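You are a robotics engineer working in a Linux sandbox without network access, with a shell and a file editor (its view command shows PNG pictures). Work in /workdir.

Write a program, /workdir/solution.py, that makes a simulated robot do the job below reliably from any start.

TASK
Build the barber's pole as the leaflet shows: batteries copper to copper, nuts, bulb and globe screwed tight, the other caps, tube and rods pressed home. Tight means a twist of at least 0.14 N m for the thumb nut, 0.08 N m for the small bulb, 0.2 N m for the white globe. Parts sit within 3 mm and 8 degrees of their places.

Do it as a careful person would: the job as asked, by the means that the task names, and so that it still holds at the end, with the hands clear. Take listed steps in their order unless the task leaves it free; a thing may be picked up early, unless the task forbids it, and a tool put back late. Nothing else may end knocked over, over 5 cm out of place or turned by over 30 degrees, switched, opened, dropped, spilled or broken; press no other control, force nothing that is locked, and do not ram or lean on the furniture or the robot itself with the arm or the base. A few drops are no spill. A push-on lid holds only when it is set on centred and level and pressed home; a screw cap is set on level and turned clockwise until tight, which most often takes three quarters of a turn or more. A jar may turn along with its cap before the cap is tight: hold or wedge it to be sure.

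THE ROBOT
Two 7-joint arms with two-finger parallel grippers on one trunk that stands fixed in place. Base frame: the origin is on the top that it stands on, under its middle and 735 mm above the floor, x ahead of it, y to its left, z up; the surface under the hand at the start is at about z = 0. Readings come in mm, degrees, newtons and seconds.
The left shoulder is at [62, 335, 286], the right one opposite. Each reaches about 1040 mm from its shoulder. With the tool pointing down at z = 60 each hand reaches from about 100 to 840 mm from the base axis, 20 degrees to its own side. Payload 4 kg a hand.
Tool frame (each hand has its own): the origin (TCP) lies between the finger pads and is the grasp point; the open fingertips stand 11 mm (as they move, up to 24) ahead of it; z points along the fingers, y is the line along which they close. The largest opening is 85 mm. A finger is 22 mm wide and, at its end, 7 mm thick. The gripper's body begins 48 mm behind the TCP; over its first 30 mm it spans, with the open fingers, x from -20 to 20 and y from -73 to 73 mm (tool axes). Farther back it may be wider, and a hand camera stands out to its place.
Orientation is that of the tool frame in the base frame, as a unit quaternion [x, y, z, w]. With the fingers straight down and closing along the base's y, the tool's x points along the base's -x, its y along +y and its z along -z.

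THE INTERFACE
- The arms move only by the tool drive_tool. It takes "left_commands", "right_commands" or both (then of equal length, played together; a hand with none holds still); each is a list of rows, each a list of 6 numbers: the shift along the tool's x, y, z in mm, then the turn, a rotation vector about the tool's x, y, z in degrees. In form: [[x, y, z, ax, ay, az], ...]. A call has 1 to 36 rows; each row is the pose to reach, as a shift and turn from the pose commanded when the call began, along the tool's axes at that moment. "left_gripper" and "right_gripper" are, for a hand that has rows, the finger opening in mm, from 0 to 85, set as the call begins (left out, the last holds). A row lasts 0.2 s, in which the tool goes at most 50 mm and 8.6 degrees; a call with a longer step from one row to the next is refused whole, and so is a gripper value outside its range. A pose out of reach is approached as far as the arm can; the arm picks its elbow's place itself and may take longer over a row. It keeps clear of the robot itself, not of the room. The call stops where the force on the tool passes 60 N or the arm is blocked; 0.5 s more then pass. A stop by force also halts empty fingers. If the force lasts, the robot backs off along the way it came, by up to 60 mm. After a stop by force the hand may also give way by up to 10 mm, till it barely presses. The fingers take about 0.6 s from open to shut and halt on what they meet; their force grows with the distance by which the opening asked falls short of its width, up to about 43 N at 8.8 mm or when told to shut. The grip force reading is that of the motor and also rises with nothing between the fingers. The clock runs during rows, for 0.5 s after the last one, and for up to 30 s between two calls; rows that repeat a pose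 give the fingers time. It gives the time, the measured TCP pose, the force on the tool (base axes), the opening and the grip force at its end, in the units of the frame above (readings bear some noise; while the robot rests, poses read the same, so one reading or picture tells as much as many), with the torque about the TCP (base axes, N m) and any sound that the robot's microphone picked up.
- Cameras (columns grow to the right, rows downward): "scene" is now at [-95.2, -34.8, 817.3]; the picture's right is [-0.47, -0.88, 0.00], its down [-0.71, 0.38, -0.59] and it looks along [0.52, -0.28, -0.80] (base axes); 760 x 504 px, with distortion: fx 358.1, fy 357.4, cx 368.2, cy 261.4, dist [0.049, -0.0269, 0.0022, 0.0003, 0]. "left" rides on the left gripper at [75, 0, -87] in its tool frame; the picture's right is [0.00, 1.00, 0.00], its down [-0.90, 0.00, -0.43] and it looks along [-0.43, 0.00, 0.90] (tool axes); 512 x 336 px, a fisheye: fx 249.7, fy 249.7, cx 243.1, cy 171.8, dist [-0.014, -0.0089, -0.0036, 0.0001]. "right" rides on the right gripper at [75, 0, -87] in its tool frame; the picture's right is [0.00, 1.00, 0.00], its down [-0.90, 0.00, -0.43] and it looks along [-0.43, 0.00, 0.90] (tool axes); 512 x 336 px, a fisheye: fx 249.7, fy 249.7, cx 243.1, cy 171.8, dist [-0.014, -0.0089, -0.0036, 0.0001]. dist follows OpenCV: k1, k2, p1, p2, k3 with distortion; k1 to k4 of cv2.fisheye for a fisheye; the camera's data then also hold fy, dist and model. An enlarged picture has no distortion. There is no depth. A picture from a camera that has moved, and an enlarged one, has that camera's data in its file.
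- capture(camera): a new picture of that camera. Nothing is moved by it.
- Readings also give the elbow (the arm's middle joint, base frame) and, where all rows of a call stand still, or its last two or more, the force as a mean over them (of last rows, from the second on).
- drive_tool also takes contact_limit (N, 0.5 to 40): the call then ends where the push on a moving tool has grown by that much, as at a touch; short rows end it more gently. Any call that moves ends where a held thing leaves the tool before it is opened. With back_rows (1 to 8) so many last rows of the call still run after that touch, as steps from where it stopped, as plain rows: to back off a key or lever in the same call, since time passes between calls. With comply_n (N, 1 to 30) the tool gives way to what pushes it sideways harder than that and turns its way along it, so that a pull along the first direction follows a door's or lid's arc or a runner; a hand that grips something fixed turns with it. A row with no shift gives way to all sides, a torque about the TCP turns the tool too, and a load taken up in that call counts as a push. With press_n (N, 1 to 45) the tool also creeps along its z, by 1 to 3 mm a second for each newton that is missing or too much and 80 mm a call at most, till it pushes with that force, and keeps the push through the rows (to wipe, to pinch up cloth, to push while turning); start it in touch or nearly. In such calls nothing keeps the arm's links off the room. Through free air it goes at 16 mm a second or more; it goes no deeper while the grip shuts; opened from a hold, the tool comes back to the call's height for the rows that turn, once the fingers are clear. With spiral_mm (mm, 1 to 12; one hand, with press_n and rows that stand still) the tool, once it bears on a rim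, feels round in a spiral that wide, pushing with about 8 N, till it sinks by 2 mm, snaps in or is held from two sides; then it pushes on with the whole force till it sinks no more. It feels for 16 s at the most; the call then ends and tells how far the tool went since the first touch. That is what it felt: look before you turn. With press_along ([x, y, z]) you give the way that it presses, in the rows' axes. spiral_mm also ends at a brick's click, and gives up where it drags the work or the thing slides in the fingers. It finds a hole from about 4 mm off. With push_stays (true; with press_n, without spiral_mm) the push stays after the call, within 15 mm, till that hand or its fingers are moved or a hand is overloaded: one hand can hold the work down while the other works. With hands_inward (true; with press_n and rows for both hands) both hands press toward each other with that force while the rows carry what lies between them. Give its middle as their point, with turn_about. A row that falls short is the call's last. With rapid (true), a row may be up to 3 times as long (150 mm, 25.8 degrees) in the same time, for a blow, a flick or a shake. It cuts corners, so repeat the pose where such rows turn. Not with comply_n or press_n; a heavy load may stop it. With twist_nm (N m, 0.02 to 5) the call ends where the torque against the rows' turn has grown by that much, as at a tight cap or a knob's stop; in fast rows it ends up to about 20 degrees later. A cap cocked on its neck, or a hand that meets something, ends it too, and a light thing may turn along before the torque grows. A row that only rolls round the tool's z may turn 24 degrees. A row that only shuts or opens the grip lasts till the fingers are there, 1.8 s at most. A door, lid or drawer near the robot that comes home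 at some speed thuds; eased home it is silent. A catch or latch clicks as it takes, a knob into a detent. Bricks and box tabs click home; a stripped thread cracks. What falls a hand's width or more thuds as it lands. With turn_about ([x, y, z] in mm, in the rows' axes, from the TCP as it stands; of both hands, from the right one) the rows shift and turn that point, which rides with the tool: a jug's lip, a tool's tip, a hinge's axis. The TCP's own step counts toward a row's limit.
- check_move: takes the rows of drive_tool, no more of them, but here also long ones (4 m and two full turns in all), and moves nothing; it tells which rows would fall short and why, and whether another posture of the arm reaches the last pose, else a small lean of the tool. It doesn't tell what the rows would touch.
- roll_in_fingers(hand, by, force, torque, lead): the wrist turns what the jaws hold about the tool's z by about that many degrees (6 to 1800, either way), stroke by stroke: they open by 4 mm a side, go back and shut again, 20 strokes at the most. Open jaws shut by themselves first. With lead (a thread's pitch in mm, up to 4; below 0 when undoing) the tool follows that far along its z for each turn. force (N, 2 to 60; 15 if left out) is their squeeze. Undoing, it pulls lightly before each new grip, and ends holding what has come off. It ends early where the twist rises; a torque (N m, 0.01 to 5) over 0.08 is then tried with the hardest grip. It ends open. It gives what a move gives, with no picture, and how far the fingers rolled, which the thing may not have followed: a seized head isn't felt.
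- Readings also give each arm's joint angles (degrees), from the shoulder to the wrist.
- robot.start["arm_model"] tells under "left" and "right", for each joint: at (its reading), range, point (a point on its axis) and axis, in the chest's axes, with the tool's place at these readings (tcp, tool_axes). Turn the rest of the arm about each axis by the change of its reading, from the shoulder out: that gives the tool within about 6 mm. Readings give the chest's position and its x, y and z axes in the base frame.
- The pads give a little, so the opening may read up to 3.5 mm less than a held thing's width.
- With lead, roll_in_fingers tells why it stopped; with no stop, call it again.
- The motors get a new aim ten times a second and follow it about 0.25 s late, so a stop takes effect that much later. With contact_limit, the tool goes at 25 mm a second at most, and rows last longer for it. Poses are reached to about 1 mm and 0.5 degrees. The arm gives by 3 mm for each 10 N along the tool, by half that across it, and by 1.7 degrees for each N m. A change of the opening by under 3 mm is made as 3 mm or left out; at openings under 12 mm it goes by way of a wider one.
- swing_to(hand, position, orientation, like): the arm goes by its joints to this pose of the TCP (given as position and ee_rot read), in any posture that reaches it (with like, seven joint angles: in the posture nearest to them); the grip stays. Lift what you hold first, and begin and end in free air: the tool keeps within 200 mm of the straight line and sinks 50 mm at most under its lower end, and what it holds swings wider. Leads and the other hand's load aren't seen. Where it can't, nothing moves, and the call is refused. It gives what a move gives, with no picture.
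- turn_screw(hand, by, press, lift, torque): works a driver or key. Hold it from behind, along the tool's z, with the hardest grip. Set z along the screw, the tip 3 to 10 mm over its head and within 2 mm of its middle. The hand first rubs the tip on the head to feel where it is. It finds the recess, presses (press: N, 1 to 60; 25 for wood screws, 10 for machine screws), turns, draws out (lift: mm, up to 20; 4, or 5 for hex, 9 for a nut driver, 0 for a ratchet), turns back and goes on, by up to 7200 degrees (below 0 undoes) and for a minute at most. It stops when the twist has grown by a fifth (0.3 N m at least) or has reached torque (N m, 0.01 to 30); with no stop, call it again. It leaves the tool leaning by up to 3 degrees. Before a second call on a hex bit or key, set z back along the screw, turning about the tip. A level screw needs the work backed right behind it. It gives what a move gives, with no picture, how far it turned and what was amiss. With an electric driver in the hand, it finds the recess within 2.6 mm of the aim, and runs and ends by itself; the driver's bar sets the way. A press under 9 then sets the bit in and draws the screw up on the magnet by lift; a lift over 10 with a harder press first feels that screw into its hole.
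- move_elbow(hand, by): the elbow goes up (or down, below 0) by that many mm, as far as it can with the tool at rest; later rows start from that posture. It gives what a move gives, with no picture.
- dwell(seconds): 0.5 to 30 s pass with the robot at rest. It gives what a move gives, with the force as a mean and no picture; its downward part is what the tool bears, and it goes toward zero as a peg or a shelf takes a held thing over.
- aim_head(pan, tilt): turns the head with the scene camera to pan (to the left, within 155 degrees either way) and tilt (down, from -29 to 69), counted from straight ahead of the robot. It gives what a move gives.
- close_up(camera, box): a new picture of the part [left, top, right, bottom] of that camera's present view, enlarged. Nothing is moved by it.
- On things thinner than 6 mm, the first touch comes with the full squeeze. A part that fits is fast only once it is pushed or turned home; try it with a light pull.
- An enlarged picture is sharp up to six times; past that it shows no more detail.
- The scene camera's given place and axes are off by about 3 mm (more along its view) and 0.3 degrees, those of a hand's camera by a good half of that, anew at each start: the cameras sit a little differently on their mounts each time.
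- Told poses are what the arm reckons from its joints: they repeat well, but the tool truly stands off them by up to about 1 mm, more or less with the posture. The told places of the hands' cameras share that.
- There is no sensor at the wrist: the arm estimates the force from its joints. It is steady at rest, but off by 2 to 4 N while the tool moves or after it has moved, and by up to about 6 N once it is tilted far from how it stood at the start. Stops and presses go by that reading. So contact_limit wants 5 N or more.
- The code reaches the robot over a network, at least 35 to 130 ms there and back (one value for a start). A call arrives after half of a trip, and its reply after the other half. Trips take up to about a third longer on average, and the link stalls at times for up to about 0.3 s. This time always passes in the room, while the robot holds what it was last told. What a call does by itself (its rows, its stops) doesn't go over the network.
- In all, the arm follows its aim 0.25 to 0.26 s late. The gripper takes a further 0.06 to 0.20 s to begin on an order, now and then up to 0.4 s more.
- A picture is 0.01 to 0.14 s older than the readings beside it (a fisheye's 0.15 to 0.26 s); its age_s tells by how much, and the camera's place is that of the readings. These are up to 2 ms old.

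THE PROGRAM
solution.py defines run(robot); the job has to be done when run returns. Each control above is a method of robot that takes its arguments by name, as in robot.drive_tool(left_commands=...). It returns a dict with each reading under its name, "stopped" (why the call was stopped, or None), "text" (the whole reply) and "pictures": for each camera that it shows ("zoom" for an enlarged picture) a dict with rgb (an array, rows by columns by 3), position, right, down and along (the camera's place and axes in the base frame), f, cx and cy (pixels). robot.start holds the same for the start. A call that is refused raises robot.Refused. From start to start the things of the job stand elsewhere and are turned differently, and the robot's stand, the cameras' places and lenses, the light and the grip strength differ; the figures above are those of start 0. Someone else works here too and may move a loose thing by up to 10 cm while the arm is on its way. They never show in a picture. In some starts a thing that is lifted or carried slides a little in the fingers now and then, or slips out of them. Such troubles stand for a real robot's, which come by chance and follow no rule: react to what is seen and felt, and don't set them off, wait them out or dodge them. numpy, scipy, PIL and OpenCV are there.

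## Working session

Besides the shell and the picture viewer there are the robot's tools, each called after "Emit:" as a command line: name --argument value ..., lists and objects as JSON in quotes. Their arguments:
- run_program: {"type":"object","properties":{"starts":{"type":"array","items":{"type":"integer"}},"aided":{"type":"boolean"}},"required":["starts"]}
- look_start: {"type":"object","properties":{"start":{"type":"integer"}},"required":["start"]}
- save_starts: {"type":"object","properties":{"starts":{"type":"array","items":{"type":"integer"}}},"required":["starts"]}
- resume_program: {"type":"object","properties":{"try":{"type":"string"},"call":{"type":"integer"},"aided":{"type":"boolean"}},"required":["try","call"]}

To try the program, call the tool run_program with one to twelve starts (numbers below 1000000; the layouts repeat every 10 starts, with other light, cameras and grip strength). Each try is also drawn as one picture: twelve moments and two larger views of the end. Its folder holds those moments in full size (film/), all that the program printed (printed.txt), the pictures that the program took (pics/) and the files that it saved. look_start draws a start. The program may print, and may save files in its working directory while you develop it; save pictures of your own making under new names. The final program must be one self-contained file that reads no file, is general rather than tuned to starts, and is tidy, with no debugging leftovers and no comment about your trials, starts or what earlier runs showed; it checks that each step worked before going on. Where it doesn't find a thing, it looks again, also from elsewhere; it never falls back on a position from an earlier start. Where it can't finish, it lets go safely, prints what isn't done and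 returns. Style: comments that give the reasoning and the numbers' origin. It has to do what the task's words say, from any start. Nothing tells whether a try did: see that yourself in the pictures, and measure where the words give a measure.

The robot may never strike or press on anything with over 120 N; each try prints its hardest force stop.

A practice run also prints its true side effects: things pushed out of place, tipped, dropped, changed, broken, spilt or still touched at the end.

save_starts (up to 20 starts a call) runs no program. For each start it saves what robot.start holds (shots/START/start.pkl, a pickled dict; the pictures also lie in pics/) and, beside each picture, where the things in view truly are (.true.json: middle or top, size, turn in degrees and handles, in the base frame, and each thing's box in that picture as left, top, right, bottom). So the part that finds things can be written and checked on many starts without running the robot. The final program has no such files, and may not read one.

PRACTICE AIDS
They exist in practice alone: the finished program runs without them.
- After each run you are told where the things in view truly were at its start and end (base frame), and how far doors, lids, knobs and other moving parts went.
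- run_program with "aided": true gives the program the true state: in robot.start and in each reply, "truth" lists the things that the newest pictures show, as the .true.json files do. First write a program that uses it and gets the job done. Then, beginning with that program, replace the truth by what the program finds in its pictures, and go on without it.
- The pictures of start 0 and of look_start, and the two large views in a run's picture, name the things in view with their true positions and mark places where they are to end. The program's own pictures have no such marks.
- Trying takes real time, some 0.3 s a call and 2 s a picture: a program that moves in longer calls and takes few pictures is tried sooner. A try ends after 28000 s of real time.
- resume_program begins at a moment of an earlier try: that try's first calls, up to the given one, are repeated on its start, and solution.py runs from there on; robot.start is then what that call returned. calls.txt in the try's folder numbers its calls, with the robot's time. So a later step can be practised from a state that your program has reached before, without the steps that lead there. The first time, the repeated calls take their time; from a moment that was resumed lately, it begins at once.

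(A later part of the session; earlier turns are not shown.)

```bash
cd /workdir; cat src/e_vision.py src/f_eyes.py src/g_room.py
```

```text
# ----------------------------------------------------------------------------- seeing

# Colours as ranges of: brightness, red over green, blue over green.  All are logarithms,
# counted from the table's wood in the same picture, which takes out exposure and tint.
COLOURS = {
    "wood": ((-0.45, 0.35), (-0.08, 0.10), (-0.14, 0.10)),
    "dark": ((-9.0, -0.25), (-0.50, -0.05), (0.15, 0.75)),
    "hole": ((-9.0, -0.25), (-9.0, 9.0), (-9.0, 9.0)),
    "white": ((0.12, 9.0), (-0.45, -0.10), (0.13, 0.70)),
    "grey": ((-0.9, 9.0), (-0.55, -0.07), (0.13, 0.80)),
    "steel": ((-0.8, 9.0), (-0.40, 0.0), (0.09, 0.60)),
    "glass": ((-0.5, 0.4), (-0.30, 0.03), (0.02, 0.50)),
    "red": ((-9.0, 0.30), (0.18, 9.0), (0.15, 9.0)),
    "blue": ((-9.0, 0.35), (-9.0, -0.28), (0.55, 9.0)),
    "copper": ((-1.2, 0.55), (0.13, 1.0), (-1.2, 0.10)),
    "brass": ((-0.9, 9.0), (-0.30, 0.22), (-9.0, -0.13)),
    "yellow": ((0.15, 9.0), (-0.35, -0.09), (-0.45, 0.13)),
    "gleam": ((0.2, 9.0), (-0.35, -0.08), (-0.45, 0.27)),
}


def sample(image, uv):
    uv = np.asarray(uv, np.float32)
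    flat = uv.reshape(-1, uv.shape[-2], 2)
    values = cv2.remap(image, flat[..., 0], flat[..., 1], cv2.INTER_LINEAR, borderMode=cv2.BORDER_REPLICATE)
    return values.reshape(uv.shape[:-1] + image.shape[2:])


class View:
    """An enlarged picture, and where it was taken from."""

    def __init__(self, picture, tool, mount, opening):
        self.camera = tool @ mount
        self.focal, self.centre = picture["f"], np.array([picture["cx"], picture["cy"]])
        self.size = np.array(picture["rgb"].shape[1::-1])
        self.tool, self.opening = tool, opening
        self.rgb = picture["rgb"]
        rgb = cv2.GaussianBlur(picture["rgb"].astype(np.float32), (0, 0), 0.8)
        logs = np.log(rgb + 4)
        tones = np.dstack([logs[..., 1], logs[..., 0] - logs[..., 1], logs[..., 2] - logs[..., 1]])
        wood = tones[(abs(tones[..., 1] - 0.26) < 0.13) & (abs(tones[..., 2] + 0.44) < 0.16) & (logs[..., 1] > 4.2)]
        # With no table in the picture, take the wood as it usually comes out.
        self.tones = tones - (np.median(wood, axis=0) if len(wood) > 8000 else np.float32([4.95, 0.25, -0.41]))
        self.shades = np.log(rgb + 40)      # even grain in light and dark places
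        around = cv2.GaussianBlur(rgb, (0, 0), 6) + 40      # a logarithm would push edges to their dark side
        self.slopes = [cv2.Sobel(rgb, -1, *order, ksize=3) / 8 / around for order in ((1, 0), (0, 1))]

    @property
    def eye(self):
        return self.camera[:3, 3]

    def project(self, points, camera=None):
        local = carry(inv(self.camera if camera is None else camera), points)
        return self.centre + self.focal * local[..., :2] / np.maximum(local[..., 2:], 1)

    def holds(self, uv):
        return np.all((uv > 3) & (uv < self.size - 4), axis=-1)

    def pixel(self, point):
        """The size of a pixel at this point."""
        return carry(inv(self.camera), point)[2] / self.focal

    def fingers(self, frame):
        """The two fingers as blocks in the given frame: 22 mm wide, and thick toward their roots."""
        tool = inv(frame) @ self.tool
        return [Block((-12, self.opening / 2 + 0.6, -60), (12, self.opening / 2 + 16, tip_reach(self.opening) + 1),
                      tool @ turn(z=side)) for side in (0, 180)]

    def is_colour(self, names, uv):
        """How surely these pixels have one of the named colours (0 to 1)."""
        tones = sample(self.tones, uv)
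        inside = [np.minimum(tones - low, high - tones).min(axis=-1)
                  for low, high in (np.float32(COLOURS[name]).T for name in names.split())]
        return np.clip(np.max(inside, axis=0) / 0.08 + 0.5, 0, 1)

    def scan(self, points, directions, reach):
        """Looks across each expected edge, in half pixels up to reach to either side.  Gives the
        points' pixels, the directions across, the steps, and how steep and how clear an edge is there."""
        uv = self.project(points)
        along = self.project(points + 0.1 * directions) - uv
        along /= np.linalg.norm(along, axis=1)[:, None] + 1e-9
        across = along[:, ::-1] * [1, -1]
        steps = np.arange(-math.ceil(reach) - 0.5, math.ceil(reach) + 0.6, 0.5)
        line = uv[:, None] + across[:, None] * steps[:, None]
        gx, gy = (sample(slope, line) for slope in self.slopes)
        steep, askew = (np.linalg.norm(gx * d[:, None, :1] + gy * d[:, None, 1:], axis=2)
                        for d in np.float32([across, along]))
        edge = np.maximum(steep - 1.5 * askew, 0) * self.holds(line)
        edge[:, [0, -1]] = 0
        edge[:, 1:-1] *= (steep[:, 1:-1] >= steep[:, :-2]) & (steep[:, 1:-1] > steep[:, 2:])
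        return uv, across, steps, steep, edge ** 2 / (edge ** 2 + FAINT ** 2)

    def trace(self, points, directions, reach):
        """The nearest clear edge to each expected one: its pixel, the direction across it, and
        how clear it is (0 to 1)."""
        uv, across, steps, steep, clear = self.scan(points, directions, reach)
        best = np.argmax((clear * steep ** 0.25 * np.exp(-(steps / reach) ** 2))[:, 1:-1], axis=1) + 1
        row = np.arange(len(uv))
        a, b, c = (steep[row, best + k] for k in (-1, 0, 1))
        offset = steps[best] + 0.25 * np.clip((a - c) / np.minimum(a - 2 * b + c, -1e-9), -1, 1)
        return uv + across * offset[:, None], across, clear[row, best]


FAINT = 0.012       # change of shade per pixel at which an edge counts half: twice the grain


def moving(x=0.0, y=0.0, z=0.0, ax=0.0, ay=0.0, az=0.0):
    return shift(x, y, z) @ turn(ax, ay, az)


def misses(view, points, traced, camera=None):
    """How many pixels the points lie off their traced edges, weighted by how clear those are."""
    uv, across, clear = traced
    return np.sum((view.project(points, camera) - uv) * across, axis=1) * clear


def consensus(evidence, gains):
    """The motion, each of its shares from -1 to 1, that brings most points onto edges.  evidence
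    has a row of cells for each point; gains tell by how many cells a full share moves the point.
    The range is halved again and again, and the most promising boxes are kept."""
    rows, middle = np.arange(len(evidence)), evidence.shape[1] // 2
    corners = np.array(list(itertools.product((-1, 1), repeat=gains.shape[1])), np.float32)
    boxes, half, slack = np.zeros_like(corners[:1]), 1.0, 1
    while slack:
        half /= 2
        boxes = (boxes[:, None] + half * corners).reshape(-1, gains.shape[1])
        slack = int(half * np.median(abs(gains).sum(axis=1)))
        cells = np.clip(boxes @ np.float32(gains.T) + middle + 0.5, 0, 2 * middle).astype(int)
        promise = cv2.dilate(evidence, np.ones((1, 2 * slack + 1), np.uint8))[rows, cells].sum(axis=1)
        boxes = boxes[np.argsort(-promise)[:2400 // len(corners)]]
    return boxes[0]


def fit(view, bodies, pose, frame=None, screens=(), **free):
    """Moves the bodies from pose till their edges lie on the picture's.  free tells how far they
    may go along and about each axis of the frame (their own, if none is given), as in x=2, az=5.
    Returns the pose and the share of the edges that the picture bears out."""
    frame = pose if frame is None else frame
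    inward, limits = inv(frame) @ pose, np.array(list(free.values()), float)

    def moved(shares):
        return frame @ moving(**dict(zip(free, shares * limits))) @ inward

    def edges(at):
        points, directions = seen_edges(bodies, carry(inv(at), view.eye), max(4 * pixel, 0.8),
                                        list(screens) + view.fingers(at))
        return points, directions @ at[:3, :3].T

    pixel = view.pixel(carry(pose, bodies[0].middle))
    blur = max(0.8, 0.25 / pixel)       # in pixels: the shapes are right to about 0.25 mm
    points, directions = edges(pose)
    uv = view.project(carry(pose, points))
    if view.holds(uv).sum() < 12:
        return pose, 0.0
    flows = np.array([(view.project(carry(moved(step), points)) - view.project(carry(moved(-step), points))) / 2
                      for step in np.eye(len(free))])
    _, across, _, _, clear = view.scan(carry(pose, points), directions, np.linalg.norm(flows, axis=2).sum(axis=0).max() + 3)
    evidence = np.minimum(cv2.GaussianBlur(np.float32(clear), (0, 1), 2 * blur) * 5 * blur, 1)
    shares = consensus(evidence, 2 * (flows * across).sum(axis=2).T)

    points, directions = edges(moved(shares))
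    if len(points) < 12:
        return pose, 0.0
    for span in (2.5 * blur, 2 * blur):
        traced = view.trace(carry(moved(shares), points), directions, span)
        shares = least_squares(lambda s: np.r_[misses(view, carry(moved(s), points), traced), 0.3 * (s - shares) * limits],
                               np.float64(shares), loss="soft_l1", f_scale=0.6 * blur, max_nfev=5).x
    uv = view.project(carry(moved(shares), points))
    found, _, clear = view.trace(carry(moved(shares), points), directions, 2.5 * blur)
    borne = np.sum(clear * np.exp(-0.5 * (np.linalg.norm(found - uv, axis=1) / (1.3 * blur)) ** 2))
    return moved(shares), float(borne / max(view.holds(uv).sum(), 0.7 * len(points)))


def colour_match(view, part, pose):
    """How well the worst of the part's coloured patches shows at this pose (0 to 1)."""
    return min((float(view.is_colour(name, view.project(carry(pose, points))).mean())
                for name, points in part.patches), default=1.0)


def rough_places(view, part, centre, radius, count, rest):
    """Likely poses of a standing part near centre, best first.  The picture is laid flat at the
    height of the part's outline, and the outline and its colours are slid over it."""
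    level = part.level - part.rest + rest
    cell = max(view.pixel([*centre, level]), radius / 200, 0.5)
    rim = math.ceil((part.radius + 14) / cell)       # room for the patches of wood round it
    ticks = np.arange(-math.ceil(radius / cell) - rim, math.ceil(radius / cell) + rim + 1) * cell
    x, y = np.meshgrid(centre[0] + ticks, centre[1] + ticks)
    uv = view.project(np.dstack([x, y, np.full_like(x, level)]))
    inside = view.holds(uv)
    flat = sample(cv2.GaussianBlur(view.shades, (0, 0), 0.4 * cell / view.pixel([*centre, level])), uv)
    gx, gy = (cv2.Sobel(flat, -1, *order, ksize=3) / 8 for order in ((1, 0), (0, 1)))
    # Twice the edges' angle, so that light-to-dark and dark-to-light count alike.
    weight = cv2.erode(np.float32(inside), None) / ((gx * gx + gy * gy).sum(axis=2) + (1.5 * FAINT) ** 2)
    layers = {name: view.is_colour(name, uv) * inside for name, _ in part.patches}
    layers.update(cos=(gx * gx - gy * gy).sum(axis=2) * weight, sin=2 * (gx * gy).sum(axis=2) * weight)
    layers = {name: cv2.GaussianBlur(np.float32(layer), (0, 0), 0.7) for name, layer in layers.items()}

    def gather(name, points, weights):
        kernel = np.zeros((2 * rim + 1, 2 * rim + 1), np.float32)
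        cells = np.round(points[:, :2] / cell).astype(int) + rim
        np.add.at(kernel, (cells[:, 1], cells[:, 0]), weights / len(points))
        return cv2.matchTemplate(layers[name], kernel, cv2.TM_CCORR)

    points, directions = part.outline
    yaws = [0] if part.round else np.arange(0, part.period, 6)
    scores = []
    for yaw in yaws:
        angle = 2 * (np.arctan2(directions[:, 1], directions[:, 0]) + math.radians(yaw + 90))
        turned = carry(turn(z=yaw), points)
        score = gather("cos", turned, np.cos(angle)) + gather("sin", turned, np.sin(angle))
        for name, patch in part.patches:
            score = score * (0.2 + 0.8 * gather(name, carry(turn(z=yaw), patch), 1))
        scores.append(score)
    best, places = np.max(scores, axis=0), []
    for _ in range(count):
        row, column = np.unravel_index(np.argmax(best), best.shape)
        if best[row, column] < 0.08:
            break
        yaw = yaws[np.argmax([score[row, column] for score in scores])]
        places.append(upright(x[0, column + rim], y[row + rim, 0], rest, yaw))
        cv2.circle(best, (int(column), int(row)), int(max(0.6 * part.radius, 8) / cell), 0, -1)
    return places


def best_yaw(view, part, pose):
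    """Turns a round part till what stands on it lies on edges in the picture."""
    pixel = view.pixel(pose[:3, 3])
    points, directions = seen_edges(part.bodies[1:], np.array([0, 0, view.eye[2] - pose[2, 3]]), 3)
    tries = [pose @ turn(z=yaw) for yaw in np.arange(0, part.period, 1.5)]
    return max(tries, key=lambda T: view.trace(carry(T, points), directions @ T[:3, :3].T, 1 / pixel)[2].sum())


def search(view, part, centre, radius, count=4, rest=None):
    """Where the part may stand within radius of centre: (score from 0 to 1, pose), best first."""
    found = []
    for pose in rough_places(view, part, centre, radius, count, part.rest if rest is None else rest):
        if part.round:
            pose, score = fit(view, part.bodies[:1], pose, x=2.5, y=2.5)
        if part.round and part.period:
            pose = best_yaw(view, part, pose)
        if part.period:
            pose, score = fit(view, part.bodies, pose, x=2 if part.round else 4, y=2 if part.round else 4, az=3 if part.round else 7)
        found.append((score * (0.25 + 0.75 * colour_match(view, part, pose)), pose))
    return sorted(found, key=lambda entry: -entry[0])


def fit_mount(views, bodies, pose):
    """Where the camera truly sits on the hand, and where the bodies stand, from views all round.
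    A view is good to 0.2 mm sideways, 0.5 mm in depth and 0.07 degrees, and the camera sits
    within about 1.3 mm and 0.17 degrees of its place on each axis."""
    def unpack(values):
        return CAMERA @ moving(*values[:6]), pose @ upright(*values[6:8], 0, values[8])

    def residuals(values):
        mount, placed = unpack(values)
        offs = [inv(placed) @ tool @ mount @ local for tool, local in seen]
        return np.r_[np.ravel([[*T[:3, 3] / (0.2, 0.2, 0.5), yaw_of(T) / 0.07] for T in offs]), values[:3] / 1.3, values[3:6] / 0.17]

    values = np.zeros(9)
    for reach in (6, 1.5):
        (mount, placed), seen = unpack(values), []
        for view in views:
            view.camera = view.tool @ mount
            found, score = fit(view, bodies, placed, x=reach, y=reach, z=reach, az=reach / 3)
            if score > 0.3:
                seen.append((view.tool, inv(view.camera) @ found))
        if len(seen) < 0.7 * len(views):
            raise Trouble("the foot does not show well enough to measure the camera by")
        values = least_squares(residuals, values, loss="soft_l1", f_scale=2).x
        log(' mount fit', len(seen), 'rms %.2f' % np.sqrt(np.mean(residuals(values) ** 2)))
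    return unpack(values)

class Eyes:
    """The right hand's camera."""

    def __init__(self, arm):
        self.arm = arm
        self.lens = arm.robot.start["pictures"]["right"]
        self.mount = CAMERA     # its pose in the tool's frame
        self.offsets = []

    def picture(self, point, half):
        """An enlargement that shows half mm to either side of the point."""
        x, y, z = carry(inv(self.arm.pose @ CAMERA), point)
        # The fisheye's pixels go by the angle from its axis; its distortion is too small to matter here.
        aside = math.hypot(x, y) + 1e-9
        u, v = np.array([self.lens["cx"], self.lens["cy"]]) + self.lens["f"] * math.atan2(aside, z) / aside * np.array([x, y])
        w = max(self.lens["f"] * math.atan2(half, math.hypot(aside, z)), 30)
        rows, columns = self.lens["rgb"].shape[:2]
        u, v = np.clip(u, w / 2, columns - w / 2), np.clip(v, w / 2, rows - w / 2)
        box = [max(u - w, 0), max(v - w, 0), min(u + w, columns - 1), min(v + w, rows - 1)]
        picture = self.arm.robot.close_up(camera="right", box=[int(round(edge)) for edge in box])["pictures"]["zoom"]
        return View(picture, self.tool_at(picture), self.mount, self.arm.opening)

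    def tool_at(self, picture):
        """The tool's pose at a picture.  The camera's told axes have a digit more than the tool's,
        but stand off them by a fixed turn in the base frame, which no error of its mount can stand
        for: the mean over all pictures takes that out."""
        tool = self.arm.pose
        axes = np.c_[picture["right"], picture["down"], picture["along"]] @ CAMERA[:3, :3].T
        self.offsets.append(Rotation.from_matrix(axes @ tool[:3, :3].T).as_rotvec(degrees=True))
        tool[:3, :3] = turn(*(self.offsets[-1] - np.mean(self.offsets, axis=0)))[:3, :3] @ tool[:3, :3]
        return tool


# ----------------------------------------------------------------------------- keeping clear

class Thing:
    """One part of the kit and where it is.  In the hand, held is its pose in the tool's frame,
    and seen is that pose as the camera had it when the part was taken."""

    def __init__(self, part, pose):
        self.part, self.pose = part, pose
        self.seated = self.built = False        # let go in its place; found right there
        self.held = self.seen = None
        self.laid = yaw_of(pose)

    def __str__(self):
        return "the " + self.part.name


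# The robot's own column and the feet of its arms, measured in pictures.
OWN_BODY = np.vstack([body.surface(14) for body in (
    post(56, 0, 60), Block((-95, -33, 60), (73, 33, 110)), post(19, 0, 600).moved(shift(-5, 0, 100) @ turn(y=-7)),
    post(60, 0, 300, *SHOULDER[:2]), post(60, 0, 300, SHOULDER[0], -SHOULDER[1]))])


def hand_boxes(opening, free=0.0):
    """The hand in the tool's frame, as pairs of corners, measured in pictures of it.  What lies
    between the fingers counts as hand, but for the width that is left free."""
    half, tip = opening / 2, tip_reach(opening)
    fingers = [((-11, free / 2, -50), (11, half + 13, tip)), ((-17, free / 2, -50), (17, half + 36, tip - 35))]
    return fingers + [((x0, -y1, z0), (x1, -y0, z1)) for (x0, y0, z0), (x1, y1, z1) in fingers] + [
        ((-20, -half / 2 - 54, -110), (20, half / 2 + 54, -30)),                # the fingers' links
        ((-54, -44, -330), (44, 44, -70)),                                      # body and wrist
        ((40, -20, -125), (102, 20, -72)), ((40, -48, -190), (88, 48, -115))]   # camera


def clearance(poses, boxes, points):
    """The least gap between the points and the boxes of a tool that takes these poses, up to 40 mm."""
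    least = 40.0
    for pose in poses:
        x, y, z = np.float32(carry(inv(pose), points).T)
        for (x0, y0, z0), (x1, y1, z1) in boxes:
            near = (z < z1 + least) & (z > z0 - least) & (x < x1 + least) & (x > x0 - least)
            if near.any():
                beyond = [np.maximum(np.maximum(low - v[near], v[near] - high), 0)
                          for v, low, high in ((x, x0, x1), (y, y0, y1), (z, z0, z1))]
                least = min(least, math.sqrt(sum(b * b for b in beyond).min()))
    return least


def at_height(pose, z):
    """The tool moved along its own axis to this height."""
    return pose @ shift(z=(z - pose[2, 3]) / pose[2, 2])


def backed(pose, z):
    return at_height(pose, max(z, pose[2, 3]))


class Lost(Trouble):
    """The part has left the fingers."""


class Mover:
    """Takes the hand, and what it carries, about the table."""

    OVER_HOLDERS = 50.0     # the wooden holders are not looked for: the tallest is 34 mm high

    def __init__(self, robot):
        self.arm = Arm(robot)
        self.things = []

    def built(self, part=None):
        return [thing for thing in self.things if thing.built and part in (None, thing.part)]

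    @property
    def carried(self):
        return next((thing for thing in self.things if thing.held is not None), None)

    def obstacles(self, *but):
        return np.vstack([OWN_BODY] + [carry(thing.pose, thing.part.cloud) for thing in self.things
                                       if thing.held is None and thing not in but])

    def gap(self, poses, opening, points):
        """The clearance of the hand and of what it carries."""
        least, thing = clearance(poses, hand_boxes(opening), points), self.carried
        if thing:
            least = min(least, clearance([pose @ thing.held for pose in poses], [thing.part.box], points))
        return least

    def after(self, stopped):
        """Keeps track of what is carried."""
        thing = self.carried
        if thing:
            thing.pose = self.arm.pose @ thing.held
            if self.arm.opening < HOLDS[thing.part].width - 5 or "left the tool" in (stopped or ""):
                thing.held = None
                raise Lost(f"{thing} slipped out of the fingers")
        return stopped

    def move(self, *goals, **options):
        """Goes through the goals, and once more to the last if the arm has ended beside it."""
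        for way in (goals, goals[-1:]):
            stopped = self.after(self.arm.go(*way, **options))
            if stopped and "contact_limit" not in options:
                raise Trouble("the arm was stopped: " + stopped)
            if stopped or np.linalg.norm((goals[-1] - self.arm.pose)[:3, 3]) < 4:
                return stopped
            log('SHORT', (self.arm.pose - goals[-1])[:3, 3].round(1), snd(self.arm))
        raise Trouble("the arm fell short of its goal")

    def route(self, corners, goal, opening, points, dearest):
        """Cuts the level way through the corners into stretches, and raises each till it has 16 mm
        to everything (less near its ends, if those have less).  Returns what it costs by length and
        height, and its poses; nothing, if it costs more than dearest."""
        stations, bends, lowest = corners[:1], [], corners[0][2, 3]
        for corner in corners[1:]:
            stations = stations + line(stations[-1], corner, 40)
            bends.append(len(stations) - 1)
        first, last = (self.gap([pose], opening, points) - 0.5 for pose in (self.arm.aim, goal))
        heights, cost = [], 0.0
        for here, there in zip(stations, stations[1:]):
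            enough = min(16, max(first, 10) + apart(here, stations[0]) / 4, max(last, 3) + apart(there, stations[-1]) / 4)
            for z in lowest + np.arange(0, 400, 15):
                price = (apart(here, there) + 1) * (z - lowest + 100)
                if cost + price > dearest:
                    return None
                stretch = line(at_height(here, z), at_height(there, z), 14)
                if reachable(stretch[-1], 0) and self.gap(stretch, opening, points) >= enough:
                    break
            else:
                return None
            heights.append(z)
            cost += price
        if self.carried:        # one hill only
            heights = np.minimum(np.maximum.accumulate(heights), np.maximum.accumulate(heights[::-1])[::-1])
        else:
            heights = [max(heights)] * len(heights)
        return cost, [at_height(station, z) for k, (station, before, beyond)
                      in enumerate(zip(stations, [None, *heights], [*heights, None])) if before != beyond or k in bends
                      for z in dict.fromkeys((before, beyond)) if z is not None]

    def travel(self, goal, grip=None):
        """Back along the tool, across, and in.  A part is carried low, and round what is tall rather
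        than over it, so that it has no far way to fall."""
        self.arm.lift_elbow()
        start, points, thing = self.arm.aim, self.obstacles(), self.carried
        opening = max(self.arm.opening, grip or 0)
        lowest = self.OVER_HOLDERS + (carry(thing.held, thing.part.cloud)[:, 2].max() if thing else tip_reach(opening))
        if not thing or apart(start, goal) < 30:
            lowest = max(lowest, min(start[2, 3], goal[2, 3]))
        first, last = at_height(start, lowest), at_height(goal, lowest)
        best = self.route([first, last], goal, opening, points, math.inf)
        if not best or thing and max(pose[2, 3] for pose in best[1]) > max(start[2, 3], goal[2, 3]) + 60:
            for end, azimuth in itertools.product([last] if best else [last, first], range(0, 360, 45)):
                beside = shift(*carry(turn(z=azimuth), [110, 0, 0])) @ end
                if reachable(beside):
                    best = self.route([first, beside, last], goal, opening, points, best[0] if best else math.inf) or best
        if not best:
            raise Trouble("the hand finds no free way")
        way = best[1]
        if way[0][2, 3] < start[2, 3] and not thing:
            way[0] = start      # an empty hand comes down on a slope
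        if way[0][2, 3] > start[2, 3] + 5 and grip:
            self.move(way.pop(0))
        log('  travel', int(start[2, 3]), [int(T[2, 3]) for T in way], int(goal[2, 3]))
        self.move(*way, goal, grip=grip, settle=True)
        jl(self.arm)
```

```bash
cd /workdir; cat src/h_find.py; cat dev/xlib.py; cat x/full.py; cat dev/mk.sh dev/lg.sh
```

```text
# ----------------------------------------------------------------------------- finding things

def nearest(pose, part, yaw):
    """Of the poses in which the part looks as it does in this one, that nearest to the yaw."""
    return pose @ turn(z=yaw - yaw_of(pose) - wrap(yaw - yaw_of(pose), part.period)) if part.period else pose


class Finder(Mover):
    """Finds the parts with the right hand's camera."""

    # Two arcs round the shoulder (radius, bearing, the tool's lean) cover all that the arm reaches
    # of the table: from 540 mm up, a picture shows 270 mm to either side.
    SURVEY = [(560, bearing, 25.5) for bearing in (-20, 5, 30, 55, 80)] + [(290, bearing, 15) for bearing in (80, 45, 10)]

    def __init__(self, robot):
        super().__init__(robot)
        self.eyes = Eyes(self.arm)

    def survey_pose(self, radius, azimuth, lean):
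        return camera_at(np.r_[SHOULDER[:2], 0] + carry(turn(z=azimuth), [radius, 0, 540]), azimuth + 180, lean)

    def survey(self, turned):
        views = []
        for radius, azimuth, lean in self.SURVEY:
            self.travel(self.survey_pose(radius, azimuth + turned, lean), grip=85)
            views.append(self.eyes.picture(carry(self.arm.pose @ CAMERA, [0, 0, 500]), 266))
        return views

    def standing(self, part, pose):
        """The known things that would be in the way of this part."""
        return [thing for thing in self.things if apart(pose, thing.pose) < 0.75 * (part.radius + thing.part.radius)]

    def sightings(self, views, parts):
        """(score, part, pose), best first.  What a second picture bears out counts for more."""
        found = []
        for part in set(parts):
            seen = [(score, pose, view) for view in views for score, pose in
                    search(view, part, view.eye[:2], 0.6 * (view.eye[2] - part.level) + 10, KIT[part] + 2)]
            for score, pose, view in seen:
                second = max((s for s, other, where in seen if where is not view and apart(pose, other) < 7), default=0)
                found.append((score + 0.4 * second, part, pose))
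        return sorted((entry for entry in found if entry[0] > 0.3), key=lambda entry: -entry[0])

    def take_stock(self):
        """Finds the whole kit, in up to three rounds from different places."""
        wanted = [part for part, count in KIT.items() for _ in range(count)]
        for turned in (0, 12, -7):
            for score, part, pose in self.sightings(self.survey(turned), wanted):
                if part in wanted and not self.standing(part, pose):
                    wanted.remove(part)
                    self.things.append(Thing(part, pose))
                    log('stock %.2f' % score, part.name, pose[:2, 3].round(), round(yaw_of(pose)))
            if not wanted:
                return
        raise Trouble("not found: " + ", ".join(part.name for part in wanted))

    def hover(self, point, distance, yaw):
        """Takes the camera straight over the point, at about this distance and yaw."""
        grip = 50 if self.arm.opening < 30 and not self.carried else None       # shut fingers block the view
        points = self.obstacles()
        options = sorted(itertools.product(range(0, 240, 30), (0, 12, -12, 25), range(-180, 180, 15)),
                         key=lambda option: option[0] + 2 * abs(option[1]) + abs(option[2]) / 2)
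        for higher, lean, turned in options:
            pose = camera_at(point + [0, 0, distance + higher], yaw + turned, lean)
            if reachable(pose) and self.gap([pose], grip or self.arm.opening, points) > 20:
                return self.travel(pose, grip=grip)
        raise Trouble("the camera cannot get over a place")

    def screens(self, frame, *but):
        """The bodies of what is built or carried, in the given frame.  The tube hides nothing."""
        return [body.moved(inv(frame) @ thing.pose) for thing in self.things
                if (thing.built or thing.held is not None) and thing.part is not TUBE and thing not in but
                for body in thing.part.bodies]

    def look_closely(self, part, pose, yaw):
        """The part's pose if it stands within 18 mm of this one, else None."""
        point = np.r_[pose[:2, 3], part.level]
        self.hover(point, 175 + part.radius, yaw)
        found = search(self.eyes.picture(point, part.radius + 22), part, pose[:2, 3], 18)
        log(' close look', part.name, [(round(s, 2), T[:2, 3].round(1).tolist(), round(yaw_of(T), 1)) for s, T in found[:2]])
        return found[0][1] if found and found[0][0] > 0.35 else None

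    def places(self, thing, yaw):
        """Where to look for a thing: where it was, then round there, then all over the table."""
        yield thing.pose
        for turned in (None, 0, 12):
            if turned is None:
                self.hover(np.r_[thing.pose[:2, 3], thing.part.level], 340, yaw)
                views = [self.eyes.picture(np.r_[thing.pose[:2, 3], thing.part.level], 170)]
            else:
                views = self.survey(turned)
            tried = [thing.pose]
            for score, part, pose in self.sightings(views, [thing.part]):
                if len(tried) < 4 and self.may_be(thing, pose) and all(apart(pose, T) > 18 for T in tried):
                    tried.append(pose)
                    yield pose

    def may_be(self, thing, pose):
        """Whether the place is free, or else has a thing that may have been taken for this one:
        from afar, a nut and the finial look much alike."""
        return all(other is thing or not other.built and other.part is not thing.part and abs(other.part.radius - thing.part.radius) < 3
                   for other in self.standing(thing.part, pose))

    def locate(self, thing, yaw):
        for place in self.places(thing, yaw):
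            pose = self.look_closely(thing.part, place, yaw)
            if pose is not None and self.may_be(thing, pose):
                for other in self.standing(thing.part, pose):
                    other.pose = upright(*thing.pose[:2, 3], other.part.rest)
                thing.pose = nearest(pose, thing.part, thing.laid)
                return
        raise Trouble(f"{thing} is nowhere to be seen")

    def calibrate(self, foot):
        """The camera sits some 2 mm and 0.2 degrees off its place on the hand, and the fits are
        tighter than that.  Looks from all round the foot show the error, two heights tell a shift
        from a tilt, and with the camera instead of the tool over the foot a turn shows too."""
        ahead = bearing(foot.pose @ DOWN) + 170
        self.locate(foot, ahead - 120)
        middle, points, views = carry(foot.pose, [0, 0, FLOOR_Z]), self.obstacles(), []
        for yaw, height, aside in ((-120, 120, 75), (-120, 120, 0), (-120, 240, 0), (-40, 120, 75), (0, 120, 0),
                                   (0, 240, 0), (40, 120, 75), (120, 120, 75), (120, 120, 0), (120, 240, 0)):
            pose = upright(*middle, ahead + yaw) @ shift(aside, 0, height) @ DOWN
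            while self.gap([pose], self.arm.opening, points) < 20:
                pose = shift(z=15) @ pose
            self.travel(pose)
            views.append(self.eyes.picture(middle, 110))
        self.eyes.mount, foot.pose = fit_mount(views, FOOT.bodies, foot.pose)
        log('mount', (inv(CAMERA)@self.eyes.mount)[:3, 3].round(2), rotvec(inv(CAMERA)@self.eyes.mount).round(2), foot.pose[:2, 3].round(2), round(yaw_of(foot.pose), 2))

    def base_of(self, seat):
        """The largest part of the work that shows from over the seat."""
        return (self.built(seat.support) if seat.support is COVER else self.built(PLATE) or self.built(COVER) or self.built(FOOT))[0]

    def sight(self, seat, yaw):
        """Measures the work from straight over the seat, as each step may nudge it: first the whole
        of it by its largest part, then the seat by its own marks.  Returns the seat's pose."""
        support, base = self.built(seat.support)[0], self.base_of(seat)
        top = max(thing.pose[2, 3] + thing.part.height for thing in self.built())
        for attempt in range(3):
            point = carry(support.pose @ seat.place, [0, 0, seat.rim])
            self.hover(point, max(190, top + 130 - point[2]) + 40 * attempt, yaw + 30 * attempt)
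            eye, middle = (self.arm.pose @ CAMERA)[2, 3], carry(base.pose, [0, 0, base.part.level])
            view = self.eyes.picture(middle, max(base.part.radius + 12, 0.36 * (eye - middle[2]) * (seat.part is PLATE)))
            pose, score = fit(view, base.part.bodies, base.pose, screens=self.screens(base.pose, base), x=5, y=5, az=4)
            log(' sight %.2f' % score, (pose - base.pose)[:2, 3].round(1), '%.1f' % wrap(yaw_of(pose) - yaw_of(base.pose)))
            if score < 0.2:
                pose = self.find_work(base, yaw)
            change = pose @ inv(base.pose)
            for thing in self.built():
                thing.pose = change @ thing.pose
            if score < 0.2:
                continue
            if not seat.marks:
                return support.pose @ seat.place
            screens = [] if seat.part is PLATE else self.screens(support.pose, support)
            at = support.pose @ seat.place
            pose, score = fit(view, seat.marks, support.pose, frame=at, screens=screens, x=3, y=3,
                              **({"az": 3} if seat.part in (COVER, PLATE) else {}))
            log(' marks %.2f' % score, (pose @ seat.place - at)[:2, 3].round(1), '%.1f' % wrap(yaw_of(pose) - yaw_of(at)))
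            if score > 0.25:
                return pose @ seat.place
        raise Trouble(f"the place of the {seat.part.name} does not show")

    def find_work(self, base, yaw):
        """The pose of the work's largest part, if someone has pushed the work aside."""
        point = carry(base.pose, [0, 0, base.part.level])
        self.hover(point, 400, yaw)
        found = search(self.eyes.picture(point, 200), base.part, point[:2], 130, rest=base.pose[2, 3])
        log(' find work', [(round(s, 2), T[:2, 3].round(1).tolist(), round(yaw_of(T), 1)) for s, T in found[:2]])
        return nearest(found[0][1], base.part, yaw_of(base.pose)) if found and found[0][0] > 0.2 else base.pose


import pickle, json, time
class Counted:
    def __init__(s, robot):
        s._r=robot; s.n=0; s.start=robot.start; s.Refused=robot.Refused
        if 'right' not in s.start.get('pictures',{}):
            s.start=dict(s.start); s.start['pictures']=s.capture(camera='right')['pictures']
    def __getattr__(s, k):
        f=getattr(s._r,k)
        def g(**kw):
            r=f(**kw); s.n+=1; return r
        return g
def keep(v,name):
    pickle.dump(dict(position=v.told[:3,3], right=v.told[:3,0], down=v.told[:3,1], along=v.told[:3,2], f=v.focal, cx=v.centre[0], cy=v.centre[1], rgb=v.rgb),open(name+'.pkl','wb'))
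LOG=open('log.txt','w')
def log(*a): print(*a,file=LOG,flush=True)
def tru(a,name,near=None):
    ts=[t for t in a.now.get('truth',[]) if name in t['name']]
    if near is not None: ts=sorted(ts,key=lambda t:np.hypot(t['centre'][0]-near[0,3],t['centre'][1]-near[1,3]))[:1]
    return ' '.join('T(%d %d z%d y%d t%d)'%(*t['centre'][:2],t['foot_top_z'][0],t['yaw'],t['tilt']) for t in ts)
def snd(a): return [l for l in a.now['text'].split('\n') if not l.startswith(('left_','right_','chest','head','clock','right joints','left joints'))]
NAMES={KNOB:'switch cap',DISC:'disc',DRUM:'drum',TUBE:'tube',ROD:'rod',PLATE:'crown',HOLDER:'holder',BULB:'bulb',GLOBE:'globe',FINIAL:'finial',SIGN:'sign',NUT:'nut',COVER:'cover',MOTOR:'motor',BATTERY:'battery'}
def rep(a,held,goal,label):
    n=a.now; s=' | '.join(s.replace('the right tool went since the first touch','went').replace('(right hand)','')[:64] for s in snd(a) if 'changed by as much' not in s)
    log(' ',label,'#%d'%a.robot.n,(a.pose@held-goal)[:3,3].round(1),'F%.0f'%n['right_contact_force'][2],tru(a,rep.name,goal),s)
rep.name='zz'

def zoomtruth(b,thing):
    if thing.part is NUT: return
    r=b.arm.robot.close_up(camera='right',box=[215,150,275,215])
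    log('    Z',' '.join('%s(%d %d z%d y%d t%d)'%(t['name'].split()[-1],*t['centre'][:2],t['foot_top_z'][0],t['yaw'],t['tilt']) for t in r.get('truth',[])), '|', ' '.join('%s(y%d t%d)'%(t['name'].split()[-1],t['yaw'],t['tilt']) for t in b.arm.now.get('truth',[]) if 'rod' in t['name'] or 'tube' in t['name']))

class Top:
    """experiment helpers for the top of the pole"""
    def __init__(s,robot):
        s.b=Builder(Counted(robot)); s.arm=s.b.arm; s.place=s.arm.pose[:3,3].copy()
    def T(s,name):
        return next((t for t in s.arm.now.get('truth',[]) if name in t['name']),None)
    def st(s,tag):
        arm=s.arm; n=arm.now; ts=n.get('truth',[])
        log(tag,'#%d'%arm.robot.n,'Tz %.2f'%n['right_ft_torque'][2],'F %.0f %.0f %.0f'%tuple(arm.force),'p %.1f %.1f %.1f'%tuple(arm.pose[:3,3]-s.place),'w',arm.opening,'g',n['right_gripper_force'],
            'rods',*['%d'%t['tilt'] for t in ts if 'rod' in t['name']],
            ' '.join('%s(y%d t%d z%d)'%(t['name'].split()[-1][:2],t['yaw'],t['tilt'],t['foot_top_z'][0]) for t in ts if any(k in t['name'] for k in ('tube','crown','holder','bulb','globe')) and t['centre'][2]>100),n.get('heard',''),n['stopped'] or '',n.get('fingers rolled',''))
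    def turnby(s,a,grip=None,dz=0,per=12,**kw):
        arm=s.arm; x,y,z=carry(inv(arm.aim),s.place+[0,0,dz]); k=math.ceil(abs(a)/per)
        rows=[[x,y,z,0,0,0]]*(2 if grip is not None else 0)+[[x,y,z,0,0,a*min(i+1,k)/k] for i in range(k+1)]
        arm.call('drive_tool',right_commands=rows,**({'right_gripper':grip} if grip is not None else {}),**kw)
    def repress(s,top,opening,forces=(12,18,25,32)):
        """top: z of the spot"""
        arm=s.arm; arm.fingers(opening); back=arm.aim
        tool=upright(*s.place[:2],top,tilt_and_yaw(arm.aim)[1])@DOWN@shift(0,0,-tip_reach(0))
        arm.go(shift(z=20)@tool); arm.fingers(0); arm.go(shift(z=-4)@tool,step=3,contact_limit=6); s.st('  touch')
        for f in forces:
            s.b.press(f,rows=5); s.st('  press%d'%f)
        arm.go(shift(z=20)@tool,step=10); arm.fingers(opening); arm.go(back); arm.heard=''
def pure(s,a,grip=None,per=23.5,still=1,**kw):
    k=math.ceil(abs(a)/per)
    rows=[[0,0,0,0,0,0]]*(3 if grip is not None else 0)+[[0,0,0,0,0,a*min(i+1,k)/k] for i in range(k+still)]
    s.arm.call('drive_tool',right_commands=rows,**({'right_gripper':grip} if grip is not None else {}),**kw)
def side(s,P,bodies,h,half,screens=()):
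    arm=s.arm; v=s.b.eyes.picture(carry(P,[0,0,h]),half); tool=arm.pose
    p,sc=fit(v,bodies,P,frame=level(tool),y=2.5,z=2,x=1.5,screens=screens)
    return carry(inv(tool),carry(p,[0,0,h])),sc,tool
def swing_of(arm):
    w=carry(arm.pose,[0,0,-WRIST_BACK])-SHOULDER; e=np.array(arm.now['right_elbow'])-SHOULDER
    w/=np.linalg.norm(w); up=np.array([0,0,1.])-w[2]*w; up/=np.linalg.norm(up)
    return math.degrees(math.atan2(e@np.cross(up,w),e@up))
def jl(arm,tag=''):
    log(' J',tag,'#%d'%arm.robot.n,*np.int32(arm.pose[:3,3]),'roll %.0f'%wrist_roll(arm.pose),'swing %.0f'%swing_of(arm),'j',*np.int32(arm.now['right_joint angles']),'e',*np.int32(arm.now['right_elbow']),arm.now['stopped'] or '')
def top(arm,tag):
    n=arm.now; ts=n.get('truth',[])
    log(' ',tag,'#%d'%arm.robot.n,'Tz %.2f'%n['right_ft_torque'][2],'F %.0f %.0f %.0f'%tuple(arm.force),'p %.1f %.1f %.1f'%tuple(arm.pose[:3,3]),'w',arm.opening,'g',n['right_gripper_force'],
        ' '.join('%s(y%d t%d z%d)'%(t['name'].split()[-1][:2],t['yaw'],t['tilt'],t['foot_top_z'][0]) for t in ts if any(k in t['name'] for k in ('tube','crown','holder','bulb','globe','finial')) and t['centre'][2]>100),n.get('heard',''),n['stopped'] or '')
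def restore(robot,upto,foot=(435.6,-247.9,140.4),loose={GLOBE:(255,4,0),FINIAL:(338,58,0),SIGN:(215,138,126)},mount=(1.74,0.1,1.41,0.06,0.06,0.09)):
    b=Builder(Counted(robot)); b.eyes.mount=CAMERA@moving(*mount)
    f=Thing(FOOT,upright(*foot[:2],0,foot[2])); f.built=True; b.things=[f]
    for seat in SEATS[:upto]:
        t=Thing(seat.part,b.built(seat.support)[0].pose@seat.place); t.built=t.seated=True; b.things.append(t)
    for p,(x,y,w) in loose.items():
        if not b.built(p): b.things.append(Thing(p,upright(x,y,p.rest,w)))
    return b
def run(robot):
    b=Builder(Counted(robot))
    try:
        b.get_ready()
        for seat in SEATS:
            try: b.step(seat)
            except Trouble as x:
                thing=next(t for t in b.things if t.part is seat.part and not t.built)
                if not thing.seated: raise
                log('SKIP',x); thing.built=True
        b.move(shift(z=60)@b.arm.aim)
        log('DONE', b.arm.now['clock'])
    except Trouble as x:
        print('trouble',x); log('GAVE UP',x)
#!/bin/bash
# mk.sh experiment.py  -> solution.py
cd /workdir; cat src/[a-y]_*.py dev/xlib.py $1 > solution.py; python -m py_compile solution.py && wc -l solution.py
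#!/bin/bash
grep -v travel $1/log.txt | grep -v '^stock' | grep -v '^ plan' | sed 's/stopped: the twist at the wrist rose to the torque asked for/TORQUE/; s/fingers rolled/rolled/' | cut -c1-${2:-140}
```

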